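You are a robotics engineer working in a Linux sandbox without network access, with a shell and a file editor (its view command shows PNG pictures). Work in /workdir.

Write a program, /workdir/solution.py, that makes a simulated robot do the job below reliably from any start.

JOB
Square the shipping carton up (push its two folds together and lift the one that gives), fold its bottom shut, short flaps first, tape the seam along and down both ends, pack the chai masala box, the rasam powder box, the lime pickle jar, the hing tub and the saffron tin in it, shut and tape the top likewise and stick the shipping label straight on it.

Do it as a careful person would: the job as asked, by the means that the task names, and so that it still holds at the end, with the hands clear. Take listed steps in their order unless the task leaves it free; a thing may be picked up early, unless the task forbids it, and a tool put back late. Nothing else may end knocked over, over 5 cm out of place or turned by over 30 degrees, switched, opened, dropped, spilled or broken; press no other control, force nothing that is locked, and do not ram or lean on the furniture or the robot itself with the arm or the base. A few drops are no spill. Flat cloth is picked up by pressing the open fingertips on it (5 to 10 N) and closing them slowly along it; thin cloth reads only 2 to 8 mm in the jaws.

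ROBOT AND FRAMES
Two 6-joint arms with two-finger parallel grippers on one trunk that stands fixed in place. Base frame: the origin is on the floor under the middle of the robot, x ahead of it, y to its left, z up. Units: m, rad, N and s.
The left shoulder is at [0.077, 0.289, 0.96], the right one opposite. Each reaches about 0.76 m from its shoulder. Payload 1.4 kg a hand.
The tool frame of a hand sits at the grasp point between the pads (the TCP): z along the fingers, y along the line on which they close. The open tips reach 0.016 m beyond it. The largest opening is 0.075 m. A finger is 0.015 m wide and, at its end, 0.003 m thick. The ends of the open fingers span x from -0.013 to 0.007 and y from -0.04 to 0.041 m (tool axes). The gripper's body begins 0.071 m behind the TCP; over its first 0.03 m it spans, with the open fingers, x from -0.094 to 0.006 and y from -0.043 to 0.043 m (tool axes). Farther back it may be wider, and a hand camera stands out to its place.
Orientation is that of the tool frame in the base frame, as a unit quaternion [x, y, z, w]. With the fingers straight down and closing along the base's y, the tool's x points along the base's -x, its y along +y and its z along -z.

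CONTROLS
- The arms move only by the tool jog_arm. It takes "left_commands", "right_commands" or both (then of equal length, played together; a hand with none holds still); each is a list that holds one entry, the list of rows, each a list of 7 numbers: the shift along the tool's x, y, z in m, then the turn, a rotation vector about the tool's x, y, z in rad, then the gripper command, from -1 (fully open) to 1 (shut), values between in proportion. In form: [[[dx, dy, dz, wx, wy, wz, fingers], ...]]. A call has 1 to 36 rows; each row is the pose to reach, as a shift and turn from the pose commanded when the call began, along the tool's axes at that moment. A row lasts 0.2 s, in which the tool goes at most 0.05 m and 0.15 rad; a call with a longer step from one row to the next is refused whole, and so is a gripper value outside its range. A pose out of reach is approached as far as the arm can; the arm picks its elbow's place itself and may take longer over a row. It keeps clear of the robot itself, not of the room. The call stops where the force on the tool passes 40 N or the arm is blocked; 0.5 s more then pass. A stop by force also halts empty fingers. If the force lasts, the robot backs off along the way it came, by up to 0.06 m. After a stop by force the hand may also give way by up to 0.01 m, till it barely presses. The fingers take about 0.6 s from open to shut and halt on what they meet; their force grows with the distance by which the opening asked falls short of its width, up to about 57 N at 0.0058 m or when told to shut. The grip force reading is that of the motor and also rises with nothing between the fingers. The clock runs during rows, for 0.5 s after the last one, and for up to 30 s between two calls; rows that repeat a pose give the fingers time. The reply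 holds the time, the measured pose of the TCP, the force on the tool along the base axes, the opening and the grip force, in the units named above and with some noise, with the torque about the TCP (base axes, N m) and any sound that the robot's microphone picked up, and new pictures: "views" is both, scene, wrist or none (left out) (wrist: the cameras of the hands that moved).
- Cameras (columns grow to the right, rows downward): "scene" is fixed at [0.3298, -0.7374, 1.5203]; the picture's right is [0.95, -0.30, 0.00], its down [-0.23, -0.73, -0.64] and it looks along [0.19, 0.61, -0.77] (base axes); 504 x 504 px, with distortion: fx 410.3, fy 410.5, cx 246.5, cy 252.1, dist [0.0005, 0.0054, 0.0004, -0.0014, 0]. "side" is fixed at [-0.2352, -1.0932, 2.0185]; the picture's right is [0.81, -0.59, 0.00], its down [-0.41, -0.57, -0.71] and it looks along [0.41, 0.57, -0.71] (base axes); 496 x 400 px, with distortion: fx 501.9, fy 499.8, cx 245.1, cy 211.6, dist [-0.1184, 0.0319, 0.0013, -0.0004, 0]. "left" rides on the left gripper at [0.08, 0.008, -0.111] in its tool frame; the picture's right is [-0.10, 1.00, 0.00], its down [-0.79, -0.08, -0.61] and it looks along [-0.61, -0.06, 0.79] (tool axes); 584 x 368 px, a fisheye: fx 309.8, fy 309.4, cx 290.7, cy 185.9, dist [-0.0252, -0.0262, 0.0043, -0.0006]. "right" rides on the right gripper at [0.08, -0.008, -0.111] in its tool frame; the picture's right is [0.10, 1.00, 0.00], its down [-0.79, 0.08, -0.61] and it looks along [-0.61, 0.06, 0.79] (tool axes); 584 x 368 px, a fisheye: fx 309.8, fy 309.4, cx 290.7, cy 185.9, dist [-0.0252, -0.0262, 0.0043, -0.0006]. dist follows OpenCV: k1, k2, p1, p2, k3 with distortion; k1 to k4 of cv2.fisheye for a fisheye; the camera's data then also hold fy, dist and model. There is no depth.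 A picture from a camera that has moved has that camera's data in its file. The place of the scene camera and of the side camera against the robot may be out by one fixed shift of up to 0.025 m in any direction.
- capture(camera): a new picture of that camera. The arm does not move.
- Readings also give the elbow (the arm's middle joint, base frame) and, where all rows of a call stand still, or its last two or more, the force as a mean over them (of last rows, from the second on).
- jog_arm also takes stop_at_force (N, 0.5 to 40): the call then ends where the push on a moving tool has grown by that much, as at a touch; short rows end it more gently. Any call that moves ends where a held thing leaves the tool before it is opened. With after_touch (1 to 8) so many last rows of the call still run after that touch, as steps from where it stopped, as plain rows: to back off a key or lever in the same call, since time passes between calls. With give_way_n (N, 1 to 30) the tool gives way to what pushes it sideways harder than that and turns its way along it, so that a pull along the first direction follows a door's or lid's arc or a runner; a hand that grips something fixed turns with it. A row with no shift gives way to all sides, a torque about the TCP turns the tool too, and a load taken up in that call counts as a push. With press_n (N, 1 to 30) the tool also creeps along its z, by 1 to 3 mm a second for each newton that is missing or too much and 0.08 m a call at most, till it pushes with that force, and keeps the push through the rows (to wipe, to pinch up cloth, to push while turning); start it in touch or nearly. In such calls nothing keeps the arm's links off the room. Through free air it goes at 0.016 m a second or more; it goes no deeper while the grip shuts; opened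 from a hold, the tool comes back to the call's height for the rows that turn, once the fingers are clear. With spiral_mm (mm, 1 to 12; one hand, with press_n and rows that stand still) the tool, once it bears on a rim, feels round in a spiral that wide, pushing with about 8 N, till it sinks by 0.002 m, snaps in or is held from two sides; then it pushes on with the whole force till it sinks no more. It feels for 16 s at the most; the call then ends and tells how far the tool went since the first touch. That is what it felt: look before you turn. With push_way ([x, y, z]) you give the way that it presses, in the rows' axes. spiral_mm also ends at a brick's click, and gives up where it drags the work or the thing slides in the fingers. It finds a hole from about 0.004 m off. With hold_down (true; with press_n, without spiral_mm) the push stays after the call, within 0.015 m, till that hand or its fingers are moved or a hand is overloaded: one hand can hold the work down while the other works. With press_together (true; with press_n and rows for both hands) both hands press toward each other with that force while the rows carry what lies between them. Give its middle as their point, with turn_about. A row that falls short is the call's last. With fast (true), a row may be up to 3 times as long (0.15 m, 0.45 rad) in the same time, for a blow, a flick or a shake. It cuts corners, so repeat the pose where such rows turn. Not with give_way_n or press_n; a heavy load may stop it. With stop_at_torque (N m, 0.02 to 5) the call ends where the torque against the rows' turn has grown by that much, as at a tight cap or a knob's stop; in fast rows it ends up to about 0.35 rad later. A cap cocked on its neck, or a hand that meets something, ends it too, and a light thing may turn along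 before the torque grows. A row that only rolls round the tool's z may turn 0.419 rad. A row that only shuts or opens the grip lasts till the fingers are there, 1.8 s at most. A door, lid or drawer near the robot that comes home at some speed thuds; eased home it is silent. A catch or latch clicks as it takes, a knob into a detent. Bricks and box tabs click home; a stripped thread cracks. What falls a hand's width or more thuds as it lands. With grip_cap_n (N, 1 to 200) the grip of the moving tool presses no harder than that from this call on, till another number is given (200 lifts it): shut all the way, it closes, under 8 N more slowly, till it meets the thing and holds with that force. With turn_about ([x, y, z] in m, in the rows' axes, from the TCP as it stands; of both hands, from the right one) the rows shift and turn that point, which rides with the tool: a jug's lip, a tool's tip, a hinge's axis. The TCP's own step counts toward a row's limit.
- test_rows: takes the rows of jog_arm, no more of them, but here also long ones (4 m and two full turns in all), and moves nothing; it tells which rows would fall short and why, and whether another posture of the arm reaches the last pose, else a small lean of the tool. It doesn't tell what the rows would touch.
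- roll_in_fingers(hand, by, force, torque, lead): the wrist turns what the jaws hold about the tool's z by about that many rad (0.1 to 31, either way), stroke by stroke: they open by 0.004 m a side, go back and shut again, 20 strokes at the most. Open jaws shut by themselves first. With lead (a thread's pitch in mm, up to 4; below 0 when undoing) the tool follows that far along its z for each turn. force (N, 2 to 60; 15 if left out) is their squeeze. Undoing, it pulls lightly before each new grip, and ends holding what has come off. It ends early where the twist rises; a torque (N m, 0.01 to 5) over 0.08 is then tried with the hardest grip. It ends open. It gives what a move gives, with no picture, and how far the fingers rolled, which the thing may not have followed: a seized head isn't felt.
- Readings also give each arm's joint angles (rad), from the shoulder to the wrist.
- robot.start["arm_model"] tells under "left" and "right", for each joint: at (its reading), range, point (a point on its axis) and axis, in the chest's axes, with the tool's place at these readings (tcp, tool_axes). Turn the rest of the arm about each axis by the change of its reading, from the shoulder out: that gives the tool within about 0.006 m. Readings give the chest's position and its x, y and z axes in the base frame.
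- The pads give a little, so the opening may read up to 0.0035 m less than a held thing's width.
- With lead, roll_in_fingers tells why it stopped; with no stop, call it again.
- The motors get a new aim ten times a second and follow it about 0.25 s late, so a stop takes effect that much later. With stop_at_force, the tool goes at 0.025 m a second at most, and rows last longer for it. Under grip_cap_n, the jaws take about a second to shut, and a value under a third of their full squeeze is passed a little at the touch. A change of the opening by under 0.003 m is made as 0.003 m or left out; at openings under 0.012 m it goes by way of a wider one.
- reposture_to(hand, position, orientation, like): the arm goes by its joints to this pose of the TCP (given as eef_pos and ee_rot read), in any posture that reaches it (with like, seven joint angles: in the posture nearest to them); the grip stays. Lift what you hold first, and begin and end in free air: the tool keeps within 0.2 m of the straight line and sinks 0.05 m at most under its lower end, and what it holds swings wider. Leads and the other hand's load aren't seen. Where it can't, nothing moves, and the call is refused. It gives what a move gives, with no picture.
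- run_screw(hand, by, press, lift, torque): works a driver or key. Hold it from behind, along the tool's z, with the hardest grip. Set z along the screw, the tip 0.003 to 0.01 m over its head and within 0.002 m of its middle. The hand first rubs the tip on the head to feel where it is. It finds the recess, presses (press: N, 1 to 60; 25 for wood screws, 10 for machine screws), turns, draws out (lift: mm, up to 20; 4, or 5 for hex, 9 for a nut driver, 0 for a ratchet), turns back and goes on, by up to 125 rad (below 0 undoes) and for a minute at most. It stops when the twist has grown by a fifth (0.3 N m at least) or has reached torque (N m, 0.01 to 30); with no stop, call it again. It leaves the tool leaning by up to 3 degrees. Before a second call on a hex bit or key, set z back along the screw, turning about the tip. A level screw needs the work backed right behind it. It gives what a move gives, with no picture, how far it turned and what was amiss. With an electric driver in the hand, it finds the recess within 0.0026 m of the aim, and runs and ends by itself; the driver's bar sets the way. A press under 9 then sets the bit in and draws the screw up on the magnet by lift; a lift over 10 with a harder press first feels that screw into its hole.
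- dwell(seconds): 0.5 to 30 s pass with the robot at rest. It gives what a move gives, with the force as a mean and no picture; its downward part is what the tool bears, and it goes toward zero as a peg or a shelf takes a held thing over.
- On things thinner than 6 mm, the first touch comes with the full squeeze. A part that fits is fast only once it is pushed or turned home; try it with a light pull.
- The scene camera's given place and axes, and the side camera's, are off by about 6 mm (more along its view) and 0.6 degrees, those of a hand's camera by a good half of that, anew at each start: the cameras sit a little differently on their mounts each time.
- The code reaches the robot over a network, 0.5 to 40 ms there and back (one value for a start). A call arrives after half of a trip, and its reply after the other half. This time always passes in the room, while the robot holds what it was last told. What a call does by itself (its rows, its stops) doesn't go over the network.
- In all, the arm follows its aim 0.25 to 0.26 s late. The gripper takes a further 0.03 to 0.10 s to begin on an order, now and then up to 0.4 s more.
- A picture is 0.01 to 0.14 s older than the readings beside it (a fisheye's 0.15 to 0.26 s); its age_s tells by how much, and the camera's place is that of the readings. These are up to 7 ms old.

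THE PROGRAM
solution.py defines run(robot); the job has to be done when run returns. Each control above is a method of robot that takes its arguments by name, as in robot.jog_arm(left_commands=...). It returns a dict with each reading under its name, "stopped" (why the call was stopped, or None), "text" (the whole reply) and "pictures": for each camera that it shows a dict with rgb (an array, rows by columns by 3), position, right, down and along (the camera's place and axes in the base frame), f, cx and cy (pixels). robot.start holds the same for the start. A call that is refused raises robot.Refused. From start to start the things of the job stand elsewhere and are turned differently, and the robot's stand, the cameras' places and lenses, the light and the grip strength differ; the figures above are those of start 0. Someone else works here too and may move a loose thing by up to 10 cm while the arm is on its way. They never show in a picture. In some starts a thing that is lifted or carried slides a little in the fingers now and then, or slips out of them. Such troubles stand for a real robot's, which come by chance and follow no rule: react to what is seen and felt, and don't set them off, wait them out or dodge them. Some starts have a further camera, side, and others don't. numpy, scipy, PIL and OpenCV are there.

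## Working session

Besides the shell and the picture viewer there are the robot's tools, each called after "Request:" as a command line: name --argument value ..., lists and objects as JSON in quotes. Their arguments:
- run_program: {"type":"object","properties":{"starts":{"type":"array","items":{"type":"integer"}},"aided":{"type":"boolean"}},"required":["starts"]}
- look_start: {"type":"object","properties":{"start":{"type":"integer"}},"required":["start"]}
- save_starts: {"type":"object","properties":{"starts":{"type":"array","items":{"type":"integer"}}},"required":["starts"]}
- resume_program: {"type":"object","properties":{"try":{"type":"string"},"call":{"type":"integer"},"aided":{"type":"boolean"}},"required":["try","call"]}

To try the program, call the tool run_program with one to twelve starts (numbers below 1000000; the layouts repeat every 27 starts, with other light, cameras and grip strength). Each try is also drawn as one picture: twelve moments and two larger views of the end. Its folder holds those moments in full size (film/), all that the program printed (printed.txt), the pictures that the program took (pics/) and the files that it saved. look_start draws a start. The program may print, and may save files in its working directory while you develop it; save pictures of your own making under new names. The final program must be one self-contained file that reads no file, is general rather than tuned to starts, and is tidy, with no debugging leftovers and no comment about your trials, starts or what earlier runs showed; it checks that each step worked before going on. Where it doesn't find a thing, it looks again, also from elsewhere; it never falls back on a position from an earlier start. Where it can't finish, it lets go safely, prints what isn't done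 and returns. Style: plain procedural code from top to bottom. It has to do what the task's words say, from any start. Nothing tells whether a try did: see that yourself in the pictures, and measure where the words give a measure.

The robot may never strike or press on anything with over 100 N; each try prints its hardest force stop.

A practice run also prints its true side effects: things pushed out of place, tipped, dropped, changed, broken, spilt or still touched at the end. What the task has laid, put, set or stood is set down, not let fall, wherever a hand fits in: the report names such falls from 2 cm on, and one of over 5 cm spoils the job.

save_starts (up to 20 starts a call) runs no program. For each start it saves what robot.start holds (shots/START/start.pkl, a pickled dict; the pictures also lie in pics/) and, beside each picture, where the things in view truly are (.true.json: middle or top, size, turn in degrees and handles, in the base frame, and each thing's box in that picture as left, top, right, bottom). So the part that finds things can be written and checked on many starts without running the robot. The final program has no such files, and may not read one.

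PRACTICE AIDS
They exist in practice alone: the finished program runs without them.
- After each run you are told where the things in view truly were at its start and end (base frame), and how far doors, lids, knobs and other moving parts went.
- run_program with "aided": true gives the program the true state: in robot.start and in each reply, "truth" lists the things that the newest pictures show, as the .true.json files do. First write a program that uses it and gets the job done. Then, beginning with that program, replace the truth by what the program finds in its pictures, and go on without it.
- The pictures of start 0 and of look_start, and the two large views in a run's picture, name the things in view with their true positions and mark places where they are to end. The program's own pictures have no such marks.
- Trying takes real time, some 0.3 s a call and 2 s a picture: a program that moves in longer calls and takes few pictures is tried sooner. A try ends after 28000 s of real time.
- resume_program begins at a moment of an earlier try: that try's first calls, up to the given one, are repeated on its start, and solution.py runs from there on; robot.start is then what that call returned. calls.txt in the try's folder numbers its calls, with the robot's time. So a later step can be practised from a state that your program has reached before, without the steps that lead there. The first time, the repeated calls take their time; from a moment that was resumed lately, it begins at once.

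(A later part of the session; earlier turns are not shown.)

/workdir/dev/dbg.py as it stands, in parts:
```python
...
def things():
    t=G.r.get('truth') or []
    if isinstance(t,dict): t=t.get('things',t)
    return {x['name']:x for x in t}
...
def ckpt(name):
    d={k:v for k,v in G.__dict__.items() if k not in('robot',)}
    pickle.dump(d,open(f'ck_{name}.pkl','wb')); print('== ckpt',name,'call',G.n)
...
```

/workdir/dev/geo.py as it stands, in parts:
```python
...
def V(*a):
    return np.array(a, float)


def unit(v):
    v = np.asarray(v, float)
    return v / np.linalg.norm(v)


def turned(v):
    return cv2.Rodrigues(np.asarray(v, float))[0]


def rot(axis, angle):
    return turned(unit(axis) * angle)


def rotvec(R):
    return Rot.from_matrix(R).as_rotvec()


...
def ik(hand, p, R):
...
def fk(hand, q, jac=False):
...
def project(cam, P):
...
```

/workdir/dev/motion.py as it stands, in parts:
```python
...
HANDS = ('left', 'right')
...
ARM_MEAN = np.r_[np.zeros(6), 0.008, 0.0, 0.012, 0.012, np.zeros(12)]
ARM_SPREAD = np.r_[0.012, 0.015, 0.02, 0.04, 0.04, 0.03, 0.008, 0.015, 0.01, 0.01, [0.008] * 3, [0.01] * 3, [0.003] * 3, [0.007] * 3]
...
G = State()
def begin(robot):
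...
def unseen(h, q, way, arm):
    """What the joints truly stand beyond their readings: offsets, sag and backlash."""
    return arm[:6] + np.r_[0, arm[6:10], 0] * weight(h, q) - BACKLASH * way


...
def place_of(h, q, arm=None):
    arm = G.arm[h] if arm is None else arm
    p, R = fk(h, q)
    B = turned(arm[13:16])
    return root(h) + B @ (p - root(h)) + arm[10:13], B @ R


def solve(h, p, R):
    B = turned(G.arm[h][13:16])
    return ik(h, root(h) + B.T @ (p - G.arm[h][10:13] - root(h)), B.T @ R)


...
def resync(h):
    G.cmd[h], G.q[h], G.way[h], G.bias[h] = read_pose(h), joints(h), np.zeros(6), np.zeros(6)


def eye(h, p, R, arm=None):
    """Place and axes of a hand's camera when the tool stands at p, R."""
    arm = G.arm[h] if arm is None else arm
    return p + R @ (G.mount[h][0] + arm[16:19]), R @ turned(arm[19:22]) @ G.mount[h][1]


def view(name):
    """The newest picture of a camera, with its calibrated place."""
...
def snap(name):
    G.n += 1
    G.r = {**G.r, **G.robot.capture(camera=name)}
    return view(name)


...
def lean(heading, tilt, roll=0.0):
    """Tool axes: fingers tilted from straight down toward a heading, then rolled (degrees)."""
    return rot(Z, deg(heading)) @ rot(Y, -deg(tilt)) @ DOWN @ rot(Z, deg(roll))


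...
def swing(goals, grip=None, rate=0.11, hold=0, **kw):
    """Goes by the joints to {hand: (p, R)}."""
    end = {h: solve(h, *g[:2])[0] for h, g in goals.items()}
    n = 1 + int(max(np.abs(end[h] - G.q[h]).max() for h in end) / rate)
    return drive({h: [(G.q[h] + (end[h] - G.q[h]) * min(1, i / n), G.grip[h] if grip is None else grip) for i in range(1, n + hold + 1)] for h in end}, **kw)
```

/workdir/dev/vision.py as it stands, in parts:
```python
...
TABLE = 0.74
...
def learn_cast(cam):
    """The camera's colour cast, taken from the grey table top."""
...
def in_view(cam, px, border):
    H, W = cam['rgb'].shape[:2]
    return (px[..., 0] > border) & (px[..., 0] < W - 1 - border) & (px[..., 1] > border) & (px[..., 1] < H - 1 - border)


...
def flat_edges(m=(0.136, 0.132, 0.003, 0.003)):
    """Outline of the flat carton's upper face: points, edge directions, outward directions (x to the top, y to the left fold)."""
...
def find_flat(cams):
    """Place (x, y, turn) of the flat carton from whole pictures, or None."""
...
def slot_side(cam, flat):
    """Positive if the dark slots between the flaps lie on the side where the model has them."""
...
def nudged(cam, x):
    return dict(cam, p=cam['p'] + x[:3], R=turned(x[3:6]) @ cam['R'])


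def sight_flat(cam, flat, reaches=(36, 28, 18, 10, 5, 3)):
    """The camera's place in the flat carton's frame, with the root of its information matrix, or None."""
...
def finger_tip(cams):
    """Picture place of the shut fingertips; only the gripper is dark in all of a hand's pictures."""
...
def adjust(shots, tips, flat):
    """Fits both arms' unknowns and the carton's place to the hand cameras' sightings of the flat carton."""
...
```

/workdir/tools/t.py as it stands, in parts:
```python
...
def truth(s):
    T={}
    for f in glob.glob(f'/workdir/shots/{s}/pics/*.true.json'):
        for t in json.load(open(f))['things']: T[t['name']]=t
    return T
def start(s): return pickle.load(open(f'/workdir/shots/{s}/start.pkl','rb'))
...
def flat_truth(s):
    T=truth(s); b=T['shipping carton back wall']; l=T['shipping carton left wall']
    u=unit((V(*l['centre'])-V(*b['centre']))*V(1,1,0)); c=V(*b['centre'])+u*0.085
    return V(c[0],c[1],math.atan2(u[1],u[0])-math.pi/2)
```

```bash
cd /workdir; cat dev/vision.py; cat dev/dbg.py; cat solution.py; cat tools/t.py; cat tools/last.sh tools/mont.py
```

```text
from motion import *
from scipy.ndimage import map_coordinates
from scipy.optimize import least_squares

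TABLE = 0.74
LONG, WIDE, FLAP, CARD = 0.24, 0.17, 0.085, 0.004


def learn_cast(cam):
    """The camera's colour cast, taken from the grey table top."""
    P = np.array([[x, y, TABLE] for x in np.arange(0.34, 0.8, 0.01) for y in np.arange(-0.7, 0.36, 0.01)])
    px = project(cam, P)
    im = cv2.GaussianBlur(cam['rgb'].astype(np.float32), (0, 0), 1.5)
    px = px[in_view(cam, px, 5)].astype(int)
    c = np.log(im[px[:, 1], px[:, 0]] + 4)
    d = np.stack([c[:, 0] - c[:, 1], c[:, 2] - c[:, 1]], 1)[(c[:, 1] > math.log(80)) & (c[:, 1] < math.log(195))]
    d = d[(d[:, 0] - d[:, 1] < 0.33) & (np.abs(d) < 0.25).all(1)]
    m = np.median(d, 0)
    m = np.median(d[np.abs(d - m).max(1) < 0.05], 0)
    G.cast[cam['name']] = np.exp(-V(m[0], 0, m[1])).astype(np.float32)


def in_view(cam, px, border):
    H, W = cam['rgb'].shape[:2]
    return (px[..., 0] > border) & (px[..., 0] < W - 1 - border) & (px[..., 1] > border) & (px[..., 1] < H - 1 - border)


def brown(cam):
    """Adds white-balanced colour maps to a view; returns red minus blue, which is about zero on the table."""
    if 'brown' not in cam:
        im = cv2.GaussianBlur(cam['rgb'].astype(np.float32), (0, 0), 0.7) * G.cast[cam['name']]
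        lg = np.log(im + 4)
        cam.update(im=im, brown=im[..., 0] - im[..., 2], rb=lg[..., 0] - lg[..., 2], rg=lg[..., 0] - lg[..., 1])
    return cam['brown']


def is_card(rb, rg):
    return (rb > 0.32) & (rb < 0.9) & (rg > 0.09) & (rg < 0.36) & (rg < 0.62 * rb)


def sample(img, px):
    return map_coordinates(img, [px[..., 1], px[..., 0]], order=1, mode='nearest')


def flat_edges(m=(0.136, 0.132, 0.003, 0.003)):
    """Outline of the flat carton's upper face: points, edge directions, outward directions (x to the top, y to the left fold)."""
    lo, sh, g1, g2 = m
    def z(y):
        return 0.0139 - max(0.0, y - 0.035) * 0.035
    segs = []
    for s in (-1, 1):
        segs += [((s * lo, -0.205 + g1), (s * lo, 0.035 - g1), s * X), ((s * sh, 0.035 + g2), (s * sh, 0.205 - g2), s * X),
                 ((s * 0.053, -0.205 + g1), (s * lo, -0.205 + g1), -Y), ((s * 0.05, 0.205 - g2), (s * sh, 0.205 - g2), Y)]
    segs += [((-0.049, -0.205), (0.049, -0.205), -Y), ((-0.045, 0.205), (0.045, 0.205), Y)]
    P, D, N = [], [], []
    for (a, b, n), k in zip(segs, [14, 10, 6, 6] * 2 + [6, 6]):
        a, b = V(*a, z(a[1])), V(*b, z(b[1]))
        for t in (np.arange(k) + 0.5) / k:
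            P.append(a + (b - a) * t)
            D.append(unit(b - a))
            N.append(n)
    return np.array(P), np.array(D), np.array(N)


def find_edges(cam, P, D, N, reach):
    """Searches across each projected edge for the step from card to something else."""
    f = brown(cam)
    px = project(cam, P)
    t = project(cam, P + D * 0.002) - px
    n = np.stack([t[:, 1], -t[:, 0]], 1) / (np.linalg.norm(t, axis=1, keepdims=True) + 1e-9)
    n *= np.sign(((project(cam, P + N * 0.002) - px) * n).sum(1) + 1e-12)[:, None]
    s = np.arange(-reach - 4, reach + 4.01, 0.5)
    Q = px[:, None] + n[:, None] * s[None, :, None]
    v = sample(f, Q)
    g = v[:, :-4] - v[:, 4:]
    k = np.arange(8, len(s) - 8)
    inner, outer = Q[:, k - 6], Q[:, k + 8]
    rb, rg = sample(cam['rb'], inner), sample(cam['rg'], inner)
    card = is_card(rb, rg)
    score = g[:, k - 2] * card * (1 - 0.4 * np.abs(s[k]) / (reach + 1))
    best = score.argmax(1)
    i, j = np.arange(len(P)), k[best] - 2
    a, b, c = g[i, j - 1], g[i, j], g[i, j + 1]
    off = s[k[best]] + 0.25 * np.clip((a - c) / np.minimum(a - 2 * b + c, -1e-6), -2, 2)
    hit = px + n * off[:, None]
    inside = sample(f, hit - n * 3)
    far = sample(cam['im'][..., 1], hit + n * 7)
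    ok = (score[i, best] > 0.2 * inside) & (inside > 18) & (far > 0.42 * sample(cam['im'][..., 1], hit - n * 3))
    ok &= in_view(cam, hit, 4) & (((P - cam['p']) @ cam['R'][:, 2]) > 0.02)
    return ok, hit, n


def ground(x0, x1, y0, y1, z, cell):
    xs, ys = np.arange(x0, x1, cell), np.arange(y0, y1, cell)
    return np.stack([*np.meshgrid(xs, ys, indexing='ij'), np.full((len(xs), len(ys)), z)], -1)


def find_flat(cams):
    """Place (x, y, turn) of the flat carton from whole pictures, or None."""
    P = ground(0.1, 0.95, -0.7, 0.3, TABLE + 0.012, 0.005)
    vote = np.zeros(P.shape[:2], np.float32)
    for cam in cams:
        brown(cam)
        px = project(cam, P)
        rb, rg, g = sample(cam['rb'], px), sample(cam['rg'], px), sample(cam['im'][..., 1], px)
        vote += in_view(cam, px, 2) * (g > 60) * (is_card(rb, rg) * 1.0 - (np.abs(rb) < 0.15) * (g < 200))
    k = np.arange(-56, 57) * 0.005
    a, b = np.meshgrid(k, k, indexing='ij')
    best = (0, None)
    for t in np.radians(np.arange(-90, 90, 2)):
        u, v = np.abs(a * math.cos(t) + b * math.sin(t)), np.abs(b * math.cos(t) - a * math.sin(t))
        inner, outer = (u < 0.134) & (v < 0.204), (u < 0.164) & (v < 0.234)
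        score = cv2.filter2D(vote, -1, (inner * 2.0 - outer).astype(np.float32) / outer.sum(), borderType=cv2.BORDER_CONSTANT)
        i = np.unravel_index(score.argmax(), score.shape)
        if score[i] > best[0]:
            best = (score[i], V(*P[i][:2], t))
    return best[1] if best[0] > 0.35 * len(cams) else None


def slot_side(cam, flat):
    """Positive if the dark slots between the flaps lie on the side where the model has them."""
    def dark(y):
        P = np.array([[[s * u, y + d, 0.012] for d in np.arange(-0.014, 0.0141, 0.001)] for s in (-1, 1) for u in np.linspace(0.062, 0.122, 7)])
        px = project(cam, V(*flat[:2], TABLE) + P @ rot(Z, flat[2]).T)
        g, ok = sample(cam['im'][..., 1], px), is_card(sample(cam['rb'], px), sample(cam['rg'], px)) & in_view(cam, px, 2)
        return ((1 - g.min(1) / np.median(g, 1)) * (ok[:, 0] & ok[:, -1])).sum()
    return dark(0.035) - dark(-0.035)


def nudged(cam, x):
    return dict(cam, p=cam['p'] + x[:3], R=turned(x[3:6]) @ cam['R'])


def sight_flat(cam, flat, reaches=(36, 28, 18, 10, 5, 3)):
    """The camera's place in the flat carton's frame, with the root of its information matrix, or None."""
    brown(cam)
    P, D, N = flat_edges()
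    A = rot(Z, flat[2])
    cam, x = dict(cam, p=A.T @ (cam['p'] - V(*flat[:2], TABLE)), R=A.T @ cam['R']), np.zeros(6)
    for reach in reaches:
        ok, hit, n = find_edges(nudged(cam, x), P, D, N, reach)
        if ok.sum() < 25:
            return None
        fit = least_squares(lambda x: np.r_[((project(nudged(cam, x), P[ok]) - hit[ok]) * n[ok]).sum(1), x * reach / V(.2, .2, .2, 1, 1, 1)],
                            x, loss='cauchy', f_scale=max(0.4, reach / 8), max_nfev=12)
        x = fit.x
    good = np.abs(fit.fun[:-6]) < 1.0
    if good.sum() < 40 or good.mean() < 0.75:
        return None
    cam = nudged(cam, x)
    keep = np.nonzero(ok)[0][good]
    J = np.stack([((project(nudged(cam, e * 1e-5), P[keep]) - project(cam, P[keep])) * n[keep]).sum(1) / 1e-5 for e in np.eye(6)], 1)
    cov = np.linalg.inv(J.T @ J + np.eye(6)) * 1.5 ** 2 + np.diag(V(.0008, .0008, .0008, .002, .002, .002) ** 2)
    return cam['p'], cam['R'], np.linalg.cholesky(np.linalg.inv(cov)).T


def finger_tip(cams):
    """Picture place of the shut fingertips; only the gripper is dark in all of a hand's pictures."""
    g = np.percentile([c['rgb'][110:200, 250:335].astype(np.float32).mean(2) for c in cams], 70, axis=0)
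    g = cv2.resize(g, None, fx=4, fy=4, interpolation=cv2.INTER_LINEAR)
    body = g < (np.median(g[300:, 140:200]) + np.median(g[:60])) / 2
    n, lab = cv2.connectedComponents(body.astype(np.uint8))
    body = lab == np.bincount(lab[-1][lab[-1] > 0]).argmax()
    top = int(np.argmax(body.sum(1) >= 16))
    return V(250 + (np.nonzero(body[top + 6:top + 18])[1].mean() + 0.5) / 4 - 0.5, 110 + top / 4 - 0.5)


def adjust(shots, tips, flat):
    """Fits both arms' unknowns and the carton's place to the hand cameras' sightings of the flat carton."""
    def misfit(x):
        A, c = rot(Z, x[46]), V(x[44], x[45], TABLE)
        out = []
        for i, h in enumerate(HANDS):
            arm = x[22 * i:22 * i + 22]
            sag_of = np.r_[0, arm[6:10], 0]
            for s in shots:
                if s['name'] == h and s['seen']:
                    p, R = eye(h, *place_of(h, s['q'] + arm[:6] + sag_of * s['weight'] - BACKLASH * s['way'], arm), arm)
                    out.append(s['seen'][2] @ np.r_[A.T @ (p - c) - s['seen'][0], cv2.Rodrigues(A.T @ R @ s['seen'][1].T)[0].ravel()])
            p, R = eye(h, np.zeros(3), np.eye(3), arm)
            out.append((project(dict(tips[h][0], p=p, R=R), V(0.0055, 0, 0.016)) - tips[h][1]) / 1.0)
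            out.append((arm - ARM_MEAN) / ARM_SPREAD)
            out.append((place_of(h, usual[h] + arm[:6] + sag_of * load[h], arm)[0] - fk(h, usual[h])[0]) / 0.005)
        return np.concatenate(out)
    usual = {h: ik(h, root(h) * V(1, 0.5, 0) + V(0.36, 0, 0.85), lean(0, 15))[0] for h in HANDS}
    load = {h: weight(h, usual[h]) for h in HANDS}
    for s in shots:
        s['weight'] = weight(s['name'], s['q'])
    fit = least_squares(misfit, np.r_[G.arm['left'], G.arm['right'], flat], loss='soft_l1', f_scale=2.0, x_scale=np.r_[ARM_SPREAD, ARM_SPREAD, .01, .01, .02], max_nfev=10)
    G.arm = {'left': fit.x[:22], 'right': fit.x[22:44]}
    for s in shots:
        s['p'], s['R'] = eye(s['name'], *place_of(s['name'], s['q'] + unseen(s['name'], s['q'], s['way'], G.arm[s['name']])))
    return fit.x[44:], math.sqrt((fit.fun ** 2).mean())
from vision import *
import pickle, os, glob
def report(h, tag=''):
    p, R = pose(h); a=aim(h)
    print(f'[{G.n} {G.r.get("t",0):.0f}s]', tag, h[0], 'p', p.round(3), 'err', ((p - a[0]) * 1000).round(0), 'rot', np.degrees(rotvec(R @ a[1].T)).round(1),
          'F', G.r[h + '_force'], 'w', G.r[h + '_width'], G.r[h + '_grasp_force'])
def things():
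    t=G.r.get('truth') or []
    if isinstance(t,dict): t=t.get('things',t)
    return {x['name']:x for x in t}
def angles(tag=''):
    T=things()
    print(f'[{G.n} {G.r.get("t",0):.0f}s]',tag, ' '.join(f"{n[16:].replace(' flap','').replace('bottom','B').replace('top','T')}={t['now']:.0f}" for n,t in sorted(T.items()) if 'now' in t),
          *[f"{n}:{t.get('centre')} yaw {t.get('yaw')} tilt {t.get('tilt')}" for n,t in T.items() if n in('shipping carton','red tape gun')])
def ckpt(name):
    d={k:v for k,v in G.__dict__.items() if k not in('robot',)}
    pickle.dump(d,open(f'ck_{name}.pkl','wb')); print('== ckpt',name,'call',G.n)
def restore(robot,run,name):
    d=pickle.load(open(glob.glob(f'/workdir/runs/{run}/ck_{name}.pkl')[0],'rb'))
    G.__dict__.update(d); G.robot=robot
    if 'left_eef_pos' not in G.r: dwell(0.5)
import sys; sys.path.insert(0, '/workdir/dev')
from dbg import *
def run(robot):
    begin(robot)
    T=things(); b=T['shipping carton back wall']; ax=unit(b['axis']); u=np.cross(ax,Z)
    c=V(*b['centre'])+u*0.085
    P=np.array([c+ax*a+u*l for a in (-.136,.136) for l in (-.205,0,.205)])
    rng=np.random.default_rng(3)
    log=[]
    cams={h:cam_of(robot.start['pictures'][h]) for h in HANDS}
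    mount={}
    for h in HANDS:
        p,R=pose(h); mount[h]=(R.T@(cams[h]['p']-p),R.T@cams[h]['R'])
    for k in range(26):
        track={}; goal={}
        for h in HANDS:
            s=1 if h=='left' else -1
            while True:
                p=V(rng.uniform(0.25,0.62),rng.uniform(0.08,0.3) if s>0 else rng.uniform(-0.5,-0.14),rng.uniform(0.9,1.12))
                R=lean(rng.uniform(-120,120),rng.uniform(0,55),rng.uniform(-120,120))
                q,m=ik(h,p,R)
                if m<0.12 or q[2]<0.6 or abs(q[4]-1.57)>1.0 or q[1]<-0.3: continue
                cam=dict(cams[h],p=p+R@mount[h][0],R=R@mount[h][1])
                if cam['p'][2]<0.95 or s*(cam['p'][1]+0.03)<0.09 or (s>0 and (cam['p'][1]>0.36 or q[0]<-0.05)): continue
                px=project(cam,P)
                ok=(px[:,0]>30)&(px[:,0]<554)&(px[:,1]>8)&(px[:,1]<300)&~((abs(px[:,0]-295)<(px[:,1]-140)*0.6))
                if ok.sum()>=5 and np.abs(q-G.q[h]).max()<1.6: break
            goal[h]=q
        n=int(max(np.abs(goal[h]-G.q[h]).max() for h in HANDS)/0.1)+1
        drive({h:[(G.q[h]+(goal[h]-G.q[h])*min(1,i/n),1.0) for i in range(1,n+3)] for h in HANDS},views='wrist')
        log.append({'r':G.r,'way':dict(G.way),'cmd':dict(G.cmd)})
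    pickle.dump((T,mount,log),open('log.pkl','wb'))
import sys; sys.path.insert(0,'/workdir/dev')
from geo import *
import pickle,json,glob
def truth(s):
    T={}
    for f in glob.glob(f'/workdir/shots/{s}/pics/*.true.json'):
        for t in json.load(open(f))['things']: T[t['name']]=t
    return T
def start(s): return pickle.load(open(f'/workdir/shots/{s}/start.pkl','rb'))
def loadcam(f):
    f=f.replace('.png','')
    d=json.load(open(f+'.json')); d['rgb']=cv2.imread(f+'.png')[...,::-1].copy(); return cam_of(d)
def big(cam,s=2): return cv2.resize(cam['rgb'][...,::-1],None,fx=s,fy=s,interpolation=cv2.INTER_CUBIC)
def line(im,cam,a,b,col=(0,255,0),s=2,n=12):
    P=np.linspace(a,b,n); px=(project(cam,P)+0.5)*s-0.5
    cv2.polylines(im,[np.round(px*8).astype(np.int32)],False,col,1,cv2.LINE_AA,3)
def poly(im,cam,P,col=(0,255,0),s=2):
    for i in range(len(P)): line(im,cam,P[i],P[(i+1)%len(P)],col,s)
def grid(ims,cols):
    h=max(i.shape[0] for i in ims); w=max(i.shape[1] for i in ims)
    M=np.zeros(((len(ims)+cols-1)//cols*h,cols*w,3),np.uint8)
    for k,i in enumerate(ims): M[k//cols*h:k//cols*h+i.shape[0],k%cols*w:k%cols*w+i.shape[1]]=i
    return M
def flat_truth(s):
    T=truth(s); b=T['shipping carton back wall']; l=T['shipping carton left wall']
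    u=unit((V(*l['centre'])-V(*b['centre']))*V(1,1,0)); c=V(*b['centre'])+u*0.085
    return V(c[0],c[1],math.atan2(u[1],u[0])-math.pi/2)
#!/bin/bash
# montage of the pictures of the newest run: last.sh cols scale [glob]
d=$(ls -dt /workdir/runs/*/ | head -1)
python3 /workdir/tools/mont.py /workdir/v/a.png $1 $2 $(ls $d/pics/${3:-*}.png | grep -v /000_)
import sys,cv2,numpy as np
# usage: mont.py out cols scale files...
out=sys.argv[1]; cols=int(sys.argv[2]); s=float(sys.argv[3])
ims=[]
for f in sys.argv[4:]:
    im=cv2.imread(f); im=cv2.resize(im,None,fx=s,fy=s,interpolation=cv2.INTER_AREA if s<1 else cv2.INTER_CUBIC)
    cv2.putText(im,'/'.join(f.split('/')[-3:]).replace('pics/','').replace('.png',''),(3,12),cv2.FONT_HERSHEY_SIMPLEX,0.42,(0,255,255),1)
    ims.append(im)
h=max(i.shape[0] for i in ims); w=max(i.shape[1] for i in ims)
rows=(len(ims)+cols-1)//cols
M=np.zeros((rows*h,cols*w,3),np.uint8)
for k,i in enumerate(ims):
    M[k//cols*h:k//cols*h+i.shape[0],k%cols*w:k%cols*w+i.shape[1]]=i
cv2.imwrite(out,M)
```

View /workdir/start0/pics/000_scene.png

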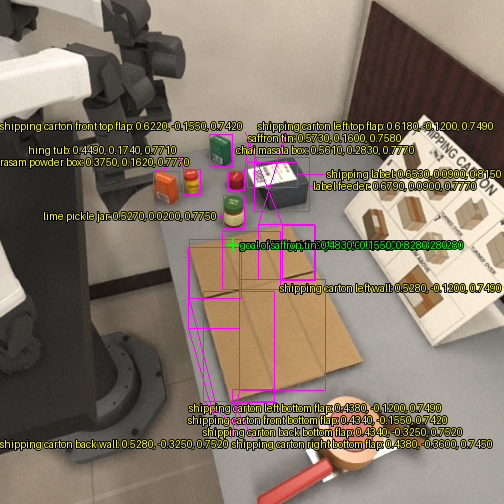

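View /workdir/start0/pics/000_side.png

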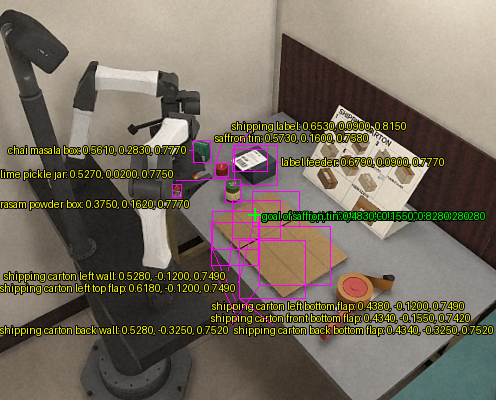

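```bash
cd /workdir; python3 -c "
import sys; sys.path.insert(0,'tools')
from t import *
for n,t in truth(5).items(): print(t)
"; ls cmd pics v; cat tools/test_flat.py
```

```text
{'name': 'shipping carton', 'centre': [0.478, -0.105, 0.742], 'size': [0.24, 0.101, 0.004], 'yaw': -90.0, 'tilt': 0, 'foot_top_z': [0.74, 0.743], 'box': [75, 128, 188, 186]}
{'name': 'chai masala box', 'centre': [0.479, 0.19, 0.777], 'size': [0.056, 0.034, 0.075], 'yaw': -68.0, 'tilt': 0, 'foot_top_z': [0.74, 0.815], 'box': [267, 129, 321, 198]}
{'name': 'shipping carton inside', 'top': [0.433, -0.105, 0.828], 'size': [0.228, 0.158], 'yaw': -90.0}
{'name': 'rasam powder box', 'centre': [0.333, 0.112, 0.777], 'size': [0.056, 0.034, 0.075], 'yaw': 81.0, 'tilt': 0, 'foot_top_z': [0.74, 0.815], 'box': [164, 36, 240, 92]}
{'name': 'lime pickle jar', 'centre': [0.588, 0.282, 0.775], 'size': [0.052, 0.052, 0.07], 'yaw': -138.0, 'tilt': 0, 'foot_top_z': [0.74, 0.81], 'box': [343, 187, 383, 244]}
{'name': 'hing tub', 'centre': [0.658, 0.027, 0.771], 'size': [0.04, 0.04, 0.062], 'yaw': -71.0, 'tilt': 0, 'foot_top_z': [0.74, 0.802]}
{'name': 'saffron tin', 'centre': [0.469, 0.352, 0.758], 'size': [0.046, 0.046, 0.036], 'yaw': 96.0, 'tilt': 0, 'foot_top_z': [0.74, 0.776], 'box': [395, 117, 435, 161]}
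{'name': 'shipping label', 'centre': [0.603, 0.14, 0.815], 'size': [0.076, 0.114, 0.0], 'yaw': -90.0, 'tilt': 0, 'foot_top_z': [0.814, 0.816], 'box': [235, 220, 299, 272]}
{'name': 'shipping carton left bottom flap', 'centre': [0.388, -0.07, 0.749], 'handles': [[0.353, -0.097, 0.75]], 'moves': 'turns', 'axis': [0.0, -1.0, 0.03], 'pivot': [0.431, -0.07, 0.749], 'now': 0.0, 'shut_open': [90.0, 0.0], 'box': [55, 76, 167, 154]}
{'name': 'shipping carton front bottom flap', 'centre': [0.384, -0.105, 0.742], 'handles': [[0.349, -0.066, 0.742]], 'moves': 'turns', 'axis': [0.0, 1.0, 0.0], 'pivot': [0.427, -0.105, 0.742], 'now': 0.0, 'shut_open': [90.0, 0.0], 'box': [34, 72, 168, 152]}
{'name': 'shipping carton left wall', 'centre': [0.478, -0.07, 0.749], 'moves': 'turns', 'axis': [-1.0, 0.0, 0.0], 'pivot': [0.478, -0.155, 0.75], 'now': 2.0, 'shut_open': [90.0, 0.0], 'box': [78, 132, 187, 196]}
{'name': 'shipping carton back bottom flap', 'centre': [0.384, -0.275, 0.752], 'handles': [[0.349, -0.314, 0.752]], 'moves': 'turns', 'axis': [0.0, -1.0, 0.0], 'pivot': [0.427, -0.275, 0.752], 'now': 0.0, 'shut_open': [90.0, 0.0], 'box': [-6, 101, 82, 169]}
{'name': 'shipping carton right bottom flap', 'centre': [0.388, -0.31, 0.745], 'handles': [[0.353, -0.283, 0.744]], 'moves': 'turns', 'axis': [0.0, 1.0, -0.03], 'pivot': [0.431, -0.31, 0.745], 'now': -0.0, 'shut_open': [90.0, 0.0]}
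{'name': 'shipping carton back wall', 'centre': [0.478, -0.275, 0.752], 'moves': 'turns', 'axis': [-1.0, 0.0, 0.0], 'pivot': [0.478, -0.395, 0.75], 'now': 178.0, 'shut_open': [90.0, 0.0], 'box': [12, 148, 105, 207]}
{'name': 'label feeder', 'centre': [0.629, 0.14, 0.777], 'size': [0.12, 0.118, 0.075], 'yaw': -90.0, 'tilt': 0, 'foot_top_z': [0.74, 0.815], 'box': [227, 200, 314, 279]}
{'name': 'shipping carton left top flap', 'centre': [0.568, -0.07, 0.749], 'handles': [[0.603, -0.07, 0.749]], 'moves': 'turns', 'axis': [0.0, 1.0, -0.03], 'pivot': [0.525, -0.07, 0.749], 'now': 0.0, 'shut_open': [90.0, 0.0], 'box': [104, 186, 187, 232]}
cmd:

pics:

v:
a.png
b.png
c.png
pnp.pkl
from t import *
from vision import *
import time
class Rb: pass
for s in range(27):
    rb=Rb(); rb.start=start(s); begin(rb); t0=time.time()
    cams={n:view(n) for n in rb.start['pictures']}
    for c in cams.values(): learn_cast(c)
    f=find_flat([cams['scene']]); tr=flat_truth(s)
    side=slot_side(cams['scene'],f)
    if side<0: f[2]+=math.pi
    o=''
    for n in cams:
        r=sight_flat(cams[n],f); o+=f' {n}:'+('ok' if r else '--')
    print(s,((f-tr)[:2]*1e3).round(0),round((math.degrees(f[2]-tr[2])+180)%360-180),'side %.1f'%side,o,G.cast['scene'].round(2),'%.1fs'%(time.time()-t0))
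```

```bash
cd /workdir; cat > tools/test_adj.py <<'E'
from t import *
from vision import *
import time
class Rb: pass
for s in (0,1,5):
    T,mount,log=pickle.load(open(f'/workdir/runs/010_start{s}/log.pkl','rb'))
    rb=Rb(); rb.start=start(s); begin(rb)
    cams={n:view(n) for n in rb.start['pictures']}
    for c in cams.values(): learn_cast(c)
    f=find_flat([cams['scene']]); tr=flat_truth(s)
    if slot_side(cams['scene'],f)<0: f[2]+=math.pi
    shots=[]
    t0=time.time()
    for e in log:
        G.r=e['r']; G.way=e['way']
        for h in HANDS:
            c=view(h); c['seen']=sight_flat(c,f); shots.append(c)
    print('sight',time.time()-t0,sum(c['seen'] is not None for c in shots),len(shots))
    tips={h:([c for c in shots if c['name']==h][0],finger_tip([c for c in shots if c['name']==h])) for h in HANDS}
    print({h:tips[h][1] for h in HANDS})
    rng=np.random.default_rng(0)
    P=[V(.45,0,.76),V(.5,-.2,.92),V(.4,.1,.8)]
    Rs=[lean(-50,30,-30),lean(0,40,0),lean(0,10,60)]
    def tipsat():
        o=[]
        for h in HANDS:
            for p,R in zip(P,Rs):
                if h=='right': p=p*V(1,-1,1)-V(0,.2,0)
                q=ik(h,p,R)[0]; o.append(place_of(h,q+unseen(h,q,0,G.arm[h]))[0]-p)
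        return np.array(o)
    t0=time.time()
    f2,rms=adjust(shots,tips,f); ref=tipsat()
    print('all',(f2-tr)*1e3,rms,time.time()-t0); print((ref*1e3).round(1).tolist())
    for n in (6,10,10,14):
        G.arm={h:ARM_MEAN.copy() for h in HANDS}
        k=rng.choice(26,n,replace=False)
        f3,rms=adjust([shots[2*i+j] for i in k for j in(0,1)],tips,f)
        d=tipsat()-ref-np.r_[(f3-f2)[:2],0]
        print(n,((f3-tr)*1e3).round(1),round(rms,2),'rel err',(np.linalg.norm(d,axis=1)*1e3).round(1),'z',(d[:,2]*1e3).round(1))
E
cd tools; python3 test_adj.py
```

```text
sight 2.18717098236084 51 52
{'left': array([293.5, 144. ]), 'right': array([292.3852, 155.    ])}
all [-6.0753 -6.086  -0.0431] 0.7721064192624691 3.031437873840332
[[-2.4, 0.8, -9.2], [-43.6, 62.6, -38.1], [-0.6, 0.0, -4.6], [-3.9, -2.3, 1.8], [-8.4, -0.8, 3.3], [-3.3, -7.1, 0.2]]
6 [-2.4 -2.5  4.5] 0.61 rel err [2.9 3.3 2.9 1.7 1.8 1.5] z [0.8 0.7 0.6 1.2 1.  1.4]
10 [-5.  -5.4  0.9] 0.75 rel err [2.2 1.9 2.  1.6 1.4 1.5] z [ 0.  -0.7 -0.1  1.3  1.   1.3]
10 [-5.  -5.3  1.5] 0.74 rel err [1.4 0.9 1.6 0.6 1.  0.6] z [ 0.2 -0.2  0.4  0.6  0.8  0.5]
14 [-5.1 -6.8  1. ] 0.8 rel err [1.9 1.9 1.9 0.7 0.9 0.4] z [-0.4 -0.4 -0.4  0.1  0.6  0.2]
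sight 1.9024543762207031 52 52
{'left': array([278.0625, 143.75  ]), 'right': array([290.978, 151.5  ])}
all [-4.2121 -1.8678 -1.3203] 1.664722938902446 2.962139129638672
[[1.3, -9.6, -2.3], [-47.0, 49.9, -27.6], [2.7, -9.6, -2.6], [-1.3, -5.8, 3.9], [0.4, -7.9, -5.0], [-5.1, -0.3, -1.6]]
6 [-4.7 -1.   3.7] 0.69 rel err [1.4 1.8 0.8 0.3 0.7 0.4] z [-0.5 -1.2 -0.2 -0.2  0.1  0.3]
10 [-3.9 -2.  -3. ] 2.04 rel err [2.5 2.4 2.1 0.2 0.8 0.6] z [ 0.  -0.7  0.4  0.1  0.1  0.5]
10 [-5.6 -1.3  2.3] 1.66 rel err [1.3 2.4 1.8 1.4 1.5 1.1] z [1.1 1.2 1.6 1.1 1.4 0.9]
14 [-4.8 -1.1 -0.9] 1.57 rel err [1.2 1.6 1.  0.8 1.2 0.4] z [-0.7 -1.1 -0.5 -0.2 -0.7  0.1]
sight 1.923382043838501 52 52
{'left': array([295.4811, 144.75  ]), 'right': array([298.2073, 150.    ])}
all [0.9614 4.1541 3.73  ] 0.9255674172054107 2.9221649169921875
[[2.6, -2.6, -1.1], [-45.1, 55.6, -30.7], [3.7, -5.6, -4.7], [-0.7, 0.6, 3.2], [-0.7, -1.4, -1.6], [-1.5, 4.4, 3.1]]
6 [-2.4  2.1 -7.3] 0.63 rel err [4.9 5.  4.5 3.3 5.3 3.4] z [ 3.1  2.   2.2 -1.2 -2.1 -1.1]
10 [1.3 4.8 4.8] 0.98 rel err [2.4 2.7 2.1 1.4 2.2 0.3] z [ 1.2  2.4  1.2 -0.3  0.5 -0. ]
10 [-0.1  3.6  0.3] 0.75 rel err [1.4 2.3 0.9 1.8 3.5 1.9] z [ 1.2  2.   0.9 -0.2 -0.9 -0.1]
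14 [1.1 5.5 6.5] 1.23 rel err [3.1 3.9 2.9 1.7 3.4 1.6] z [ 1.9  3.8  1.9 -1.1  0.7 -0.5]
```

```bash
cd /workdir; cat > tools/design.py <<'E'
from t import *
from vision import *
class Rb: pass
rb=Rb(); rb.start=start(0); begin(rb)
cams={h:view(h) for h in HANDS}
flats=[flat_truth(s) for s in range(27)]
P0,D0,N0=flat_edges()
BODY=np.array([[0,0,.016],[.095,0,-.1],[.095,0,-.13],[-.094,0,-.071],[-.044,.045,-.071],[-.044,-.045,-.071],[-.044,0,-.2],[-.09,0,-.17],[0,0,-.17]])
def campose(h,q,arm):
    return eye(h,*place_of(h,q+unseen(h,q,0,arm),arm),arm)
def vis(cam,P):
    px=project(cam,P)
    return in_view(cam,px,8)&~(np.abs(px[:,0]-295)<(px[:,1]-135)*0.75)&((P-cam['p'])@cam['R'][:,2]>0.03),px
rng=np.random.default_rng(0)
res={}
for h in HANDS:
    s=1 if h=='left' else -1
    C=[]
    while len(C)<250:
        p=V(rng.uniform(0.26,0.58),rng.uniform(0.02,0.28) if s>0 else rng.uniform(-0.56,-0.16),rng.uniform(0.88,1.1)).round(2)
        a=(round(rng.uniform(-130,130),-1),round(rng.uniform(0,70),-1),round(rng.uniform(-130,130),-1))
        R=lean(*a); q,m=ik(h,p,R)
        if m<0.15 or q[2]<0.65 or abs(q[4]-1.57)>0.9 or q[1]<-0.2: continue
        B=p+BODY@R.T
        if B[:,2].min()<0.88 or (s>0 and (B[:,1].min()<0.0 or B[:,1].max()>0.37 or q[0]<0.0)) or (s<0 and B[:,1].max()>-0.11) or B[:,0].max()>0.6 or B[:,0].min()<0.2: continue
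        cp,cR=campose(h,q,ARM_MEAN); cam=dict(cams[h],p=cp,R=cR)
        fr=[vis(cam,V(*f[:2],TABLE)+P0@rot(Z,f[2]).T)[0].mean() for f in flats]
        if np.percentile(fr,10)<0.6: continue
        f=V(.47,-.21,0); P=V(*f[:2],TABLE)+P0; ok,px=vis(cam,P)
        t=project(cam,P+D0*.002)-px; n=np.stack([t[:,1],-t[:,0]],1)/np.linalg.norm(t,axis=1,keepdims=True)
        J=np.stack([((project(nudged(cam,e*1e-5),P[ok])-px[ok])*n[ok]).sum(1)/1e-5 for e in np.eye(6)],1)
        cov=np.linalg.inv(J.T@J+np.eye(6))*1.5**2+np.diag(V(.001,.001,.001,.004,.004,.004)**2)
        A=np.zeros((6,22))
        for i in range(22):
            arm=ARM_MEAN.copy(); arm[i]+=1e-5; p2,R2=campose(h,q,arm)
            A[:,i]=np.r_[p2-cp,rotvec(R2@cR.T)]/1e-5
        C.append((p,a,q,A.T@np.linalg.inv(cov)@A,np.mean(fr)))
    W=[]
    while len(W)<200:
        p=V(rng.uniform(0.3,0.62),rng.uniform(-0.25,0.35) if s>0 else rng.uniform(-0.55,-0.05),rng.uniform(0.76,0.98))
        R=lean(rng.uniform(-130,130),rng.uniform(0,70),rng.uniform(-130,130)); q,m=ik(h,p,R)
        if m<0.08 or abs(q[4]-1.57)>1.0: continue
        b=place_of(h,q+unseen(h,q,0,ARM_MEAN),ARM_MEAN)[0]; A=np.zeros((3,22))
        for i in range(22):
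            arm=ARM_MEAN.copy(); arm[i]+=1e-5; A[:,i]=(place_of(h,q+unseen(h,q,0,arm),arm)[0]-b)/1e-5
        W.append(A)
    W=np.concatenate(W); M=W.T@W/200
    I0=np.diag(1/ARM_SPREAD**2)
    cost=lambda S:np.trace(np.linalg.solve(I0+sum(C[i][3] for i in S),M))
    S=[]
    for k in range(9): S.append(min(range(len(C)),key=lambda i:cost(S+[i]) if i not in S else 9))
    for it in range(2):
        for k in range(9): S[k]=min(range(len(C)),key=lambda i:cost(S[:k]+S[k+1:]+[i]) if i not in S[:k]+S[k+1:] else 9)
    print(h,'rms mm',math.sqrt(cost(S))*1e3)
    import itertools
    q0=G.q[h]; Dm=np.array([[np.abs(C[i][2]-C[j][2]).max() for j in S] for i in S]); d0=[np.abs(C[i][2]-q0).max() for i in S]
    o=min(itertools.permutations(range(9)),key=lambda o:d0[o[0]]+d0[o[-1]]+sum(Dm[a,b] for a,b in zip(o,o[1:])))
    last=q0
    for k in o:
        c=C[S[k]]
        B=np.concatenate([(lambda pR:pR[0]+BODY@pR[1].T)(fk(h,last+(c[2]-last)*t)) for t in np.linspace(0,1,10)]); last=c[2]
        print(tuple(c[0].tolist())+tuple(int(x) for x in c[1]),',  #',c[2].round(1),round(c[4],2),B.min(0).round(2),B.max(0).round(2))
E
cd tools; time python3 design.py
```

```text
left rms mm 2.3042578043738264
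(0.55, 0.1, 0.9, -20, 20, 30) ,  # [ 0.4  0.9  0.8  1.1  1.6 -0.4] 0.82 [0.22 0.04 0.88] [0.59 0.19 1.19]
(0.28, 0.12, 0.92, -30, 0, 90) ,  # [ 0.8  0.1  1.9  1.1  1.6 -1.3] 0.78 [ 0.22 -0.    0.88] [0.59 0.2  1.13]
(0.33, 0.17, 0.9, -110, 50, -10) ,  # [ 0.1  0.3  1.9  1.2  0.7 -1.7] 0.97 [0.22 0.04 0.88] [0.39 0.33 1.12]
(0.55, 0.08, 0.98, -60, 70, 80) ,  # [ 0.3  0.3  2.  -0.3  0.9 -1.7] 0.91 [0.3  0.07 0.87] [0.58 0.33 1.08]
(0.42, 0.1, 0.94, -20, 70, 70) ,  # [ 0.7  0.1  2.6 -0.7  1.9 -1.1] 0.84 [0.23 0.03 0.93] [0.58 0.24 1.06]
(0.47, 0.08, 0.9, -10, 60, 60) ,  # [ 0.7  0.3  2.2 -0.4  2.  -0.8] 0.88 [0.23 0.01 0.89] [0.48 0.23 1.03]
(0.29, 0.03, 0.99, -90, 60, -70) ,  # [ 0.5 -0.   2.1  0.4  0.7  0.4] 0.98 [0.2  0.01 0.88] [0.48 0.2  1.1 ]
(0.39, 0.16, 0.94, -100, 50, -110) ,  # [0.  0.6 1.5 1.2 0.7 0.1] 0.77 [0.2  0.02 0.93] [0.5  0.31 1.1 ]
(0.41, 0.08, 0.94, -110, 10, -120) ,  # [0.4 0.7 1.1 1.4 1.4 0.6] 0.86 [0.31 0.06 0.92] [0.52 0.31 1.13]
right rms mm 2.26174553788434
(0.41, -0.39, 0.89, 10, 60, -60) ,  # [-0.3 -0.1  2.7 -0.5  1.1 -1.3] 0.78 [ 0.16 -0.49  0.86] [ 0.43 -0.04  1.18]
(0.39, -0.39, 0.92, -30, 40, -70) ,  # [-0.  -0.1  2.3  0.3  1.9 -0.8] 0.66 [ 0.24 -0.49  0.88] [ 0.42 -0.27  1.08]
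(0.29, -0.4, 0.98, 40, 0, -40) ,  # [-0.2 -0.1  1.9  1.3  1.6 -1.6] 0.72 [ 0.25 -0.49  0.91] [ 0.42 -0.27  1.18]
(0.33, -0.35, 0.9, 70, 50, 10) ,  # [-0.5  0.2  2.1  1.1  0.7 -1.7] 0.75 [ 0.25 -0.51  0.89] [ 0.37 -0.31  1.18]
(0.5, -0.44, 0.9, 60, 50, 10) ,  # [-0.5  0.8  1.1  1.2  0.7 -1.4] 0.74 [ 0.26 -0.57  0.89] [ 0.53 -0.34  1.09]
(0.58, -0.31, 1.07, -20, 30, -110) ,  # [ 0.1  0.7  0.7  1.3  1.8 -1.5] 0.72 [ 0.41 -0.57  0.89] [ 0.59 -0.19  1.24]
(0.31, -0.54, 0.9, 100, 10, 110) ,  # [-0.7  0.6  1.4  1.3  1.5 -0.6] 0.85 [ 0.22 -0.6   0.88] [ 0.59 -0.19  1.24]
(0.33, -0.19, 0.91, -120, 10, -90) ,  # [0.3 0.3 1.7 1.2 1.7 0.9] 0.71 [ 0.22 -0.6   0.88] [ 0.47 -0.12  1.11]
(0.46, -0.19, 1.06, 30, 50, 110) ,  # [ 0.  -0.1  2.   0.5  1.2  1.6] 0.75 [ 0.26 -0.34  0.89] [ 0.47 -0.11  1.18]
real	0m23.708s
user	0m23.116s
sys	0m0.176s
```

```bash
cd /workdir; cat > dev/calib.py <<'E'
from vision import *

# Poses (place, heading, tilt, roll) from which the hands look at the flat carton to calibrate the arms.
SURVEY = {'left': [(0.55, 0.1, 0.91, -20, 20, 30), (0.28, 0.12, 0.92, -30, 0, 90), (0.33, 0.17, 0.91, -110, 50, -10),
                   (0.55, 0.08, 0.99, -60, 70, 80), (0.42, 0.1, 0.94, -20, 70, 70), (0.47, 0.08, 0.92, -10, 60, 60),
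                   (0.29, 0.03, 1.0, -90, 60, -70), (0.39, 0.16, 0.94, -100, 50, -110), (0.41, 0.08, 0.94, -110, 10, -120)],
          'right': [(0.33, -0.19, 0.91, -120, 10, -90), (0.46, -0.19, 1.06, 30, 50, 110), (0.31, -0.54, 0.91, 100, 10, 110),
                    (0.5, -0.44, 0.91, 60, 50, 10), (0.33, -0.35, 0.91, 70, 50, 10), (0.29, -0.4, 0.98, 40, 0, -40),
                    (0.58, -0.31, 1.07, -20, 30, -110), (0.41, -0.39, 0.91, 10, 60, -60), (0.39, -0.39, 0.92, -30, 40, -70)]}


def locate_flat():
    """The flat carton as the fixed camera sees it now, or None."""
    cam = snap('scene')
    flat = find_flat([cam])
    if flat is not None and slot_side(cam, flat) < 0:
        flat[2] += math.pi
    return flat


def place_fixed(name, flat):
    """Corrects a fixed camera's place by its view of the flat carton."""
    cam = snap(name)
    seen = sight_flat(cam, flat)
    if seen:
        A, c = rot(Z, flat[2]), V(*flat[:2], TABLE)
        gap = np.r_[seen[0] - A.T @ (cam['p'] - c), rotvec(seen[1] @ cam['R'].T @ A)]
        W = seen[2].T @ seen[2]
        x = np.linalg.solve(W + np.diag(V(.015, .015, .015, .008, .008, .008) ** -2), W @ gap)
        G.fixed[name] = (cam['p'] + A @ x[:3], turned(A @ x[3:]) @ cam['R'])


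def calibrate():
    """Calibrates arms and cameras on the flat carton; returns the carton's place."""
    for name in G.r['pictures']:
        learn_cast(view(name))
    G.watchers = [name for name in G.r['pictures'] if name not in HANDS]
    flat = locate_flat()
    shots = []
    for i in range(len(SURVEY['left'])):
        swing({h: (V(*SURVEY[h][i][:3]), lean(*SURVEY[h][i][3:])) for h in HANDS}, grip=1.0, hold=2, views='wrist')
        shots += [view(h) for h in HANDS]
    for s in shots:
        s['seen'] = sight_flat(s, flat)
    own = {h: [s for s in shots if s['name'] == h] for h in HANDS}
    flat, rms = adjust(shots, {h: (own[h][0], finger_tip(own[h])) for h in HANDS}, flat)
    print('calibrated', flat, rms, [sum(s['seen'] is not None for s in own[h]) for h in HANDS])
    for h in HANDS:
        resync(h)
    swing({'left': (V(0.3, 0.2, 1.0), lean(-20, 25)), 'right': (V(0.28, -0.42, 1.0), lean(-20, 20))})
    for name in G.watchers:
        place_fixed(name, flat)
    return flat
E
sed -i 's/^from vision import \*/from calib import */' dev/dbg.py
cat > solution.py <<'E'
import sys; sys.path.insert(0, '/workdir/dev')
from dbg import *
def run(robot):
    begin(robot)
    G.T0=things()
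    G.flat=calibrate()
    b=G.T0['shipping carton back wall']; l=G.T0['shipping carton left wall']
    u=unit((V(*l['centre'])-V(*b['centre']))*V(1,1,0)); c=V(*b['centre'])+u*0.085
    print('truth',c,math.atan2(u[1],u[0])-math.pi/2, G.fixed.keys())
    ckpt('cal')
E
```

```text
(no output)
```

Request:
run_program --starts '[5]' --aided true

```text
start 5: the program ran to its end; ended at 37 s after 13 calls; force stops 0; side effects: none; picture: runs/011_start5/film.png
truly, at the start (base frame, m): shipping carton middle [0.478, -0.105, 0.742], turned -90.0 degrees; chai masala box middle [0.479, 0.19, 0.777], turned -68.0 degrees; shipping carton inside top [0.433, -0.105, 0.828], turned -90.0 degrees; rasam powder box middle [0.333, 0.112, 0.777], turned 81.0 degrees; lime pickle jar middle [0.588, 0.282, 0.775], turned -138.0 degrees; hing tub middle [0.658, 0.027, 0.771], turned -71.0 degrees; saffron tin middle [0.469, 0.352, 0.758], turned 96.0 degrees; shipping label middle [0.603, 0.14, 0.815], turned -90.0 degrees; shipping carton left bottom flap middle [0.388, -0.07, 0.749], turned to 0.0 degrees (shut 90.0, open 0.0); shipping carton front bottom flap middle [0.384, -0.105, 0.742], turned to 0.0 degrees (shut 90.0, open 0.0); shipping carton left wall middle [0.478, -0.07, 0.749], turned to 2.0 degrees (shut 90.0, open 0.0); shipping carton back bottom flap middle [0.384, -0.275, 0.752], turned to 0.0 degrees (shut 90.0, open 0.0); shipping carton right bottom flap middle [0.388, -0.31, 0.745], turned to -0.0 degrees (shut 90.0, open 0.0); shipping carton back wall middle [0.478, -0.275, 0.752], turned to 178.0 degrees (shut 90.0, open 0.0); label feeder middle [0.629, 0.14, 0.777], turned -90.0 degrees; shipping carton left top flap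 middle [0.568, -0.07, 0.749], turned to 0.0 degrees (shut 90.0, open 0.0)
truly, at the end (base frame, m): shipping carton middle [0.478, -0.105, 0.742], turned -90.0 degrees; chai masala box middle [0.479, 0.19, 0.777], turned -68.0 degrees; shipping carton inside top [0.433, -0.105, 0.828], turned -90.0 degrees; rasam powder box middle [0.333, 0.112, 0.777], turned 81.0 degrees; lime pickle jar middle [0.588, 0.282, 0.775], turned -138.0 degrees; hing tub middle [0.658, 0.027, 0.771], turned -71.0 degrees; saffron tin middle [0.469, 0.352, 0.758], turned 96.0 degrees; shipping label middle [0.603, 0.14, 0.815], turned -90.0 degrees; shipping carton right bottom flap middle [0.388, -0.31, 0.745], turned to -0.0 degrees (shut 90.0, open 0.0); shipping carton back bottom flap middle [0.384, -0.275, 0.752], turned to 0.0 degrees (shut 90.0, open 0.0); shipping carton right wall middle [0.478, -0.31, 0.745], turned to 2.0 degrees (shut 90.0, open 0.0); red tape gun middle [0.487, -0.526, 0.769], turned 10.0 degrees; shipping carton back wall middle [0.478, -0.275, 0.752], turned to 178.0 degrees (shut 90.0, open 0.0); shipping carton left bottom flap middle [0.388, -0.07, 0.749], turned to 0.0 degrees (shut 90.0, open 0.0); shipping carton right top flap middle [0.568, -0.31, 0.745], turned to -0.0 degrees (shut 90.0, open 0.0); shipping carton front bottom flap middle [0.384, -0.105, 0.742], turned to 0.0 degrees (shut 90.0, open 0.0)
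truly, parts that move: shipping carton left bottom flap turns from 90 (shut) to 0 (open) degrees: 0 at the start, 0 to 0 on the way, 0 at the end; shipping carton front bottom flap turns from 90 (shut) to 0 (open) degrees: 0 at the start, 0 to 0 on the way, 0 at the end; shipping carton left wall turns from 90 (shut) to 0 (open) degrees: 2 at the start, 2 to 2 on the way, 2 at the end; shipping carton back bottom flap turns from 90 (shut) to 0 (open) degrees: 0 at the start, 0 to 0 on the way, 0 at the end; shipping carton right bottom flap turns from 90 (shut) to 0 (open) degrees: -0 at the start, -0 to -0 on the way, -0 at the end; shipping carton back wall turns from 90 (shut) to 0 (open) degrees: 178 at the start, 178 to 178 on the way, 178 at the end; shipping carton left top flap turns from 90 (shut) to 0 (open) degrees: 0 at the start, 0 to 0 on the way, 0 at the end; shipping carton right wall turns from 90 (shut) to 0 (open) degrees: 2 at the start, 2 to 2 on the way, 2 at the end
calibrated [ 0.479  -0.1859  0.0045] 1.2133409273596214 [9, 9]
truth [ 0.478 -0.19   0.752] 0.0 dict_keys(['scene', 'side'])
== ckpt cal call 13
```

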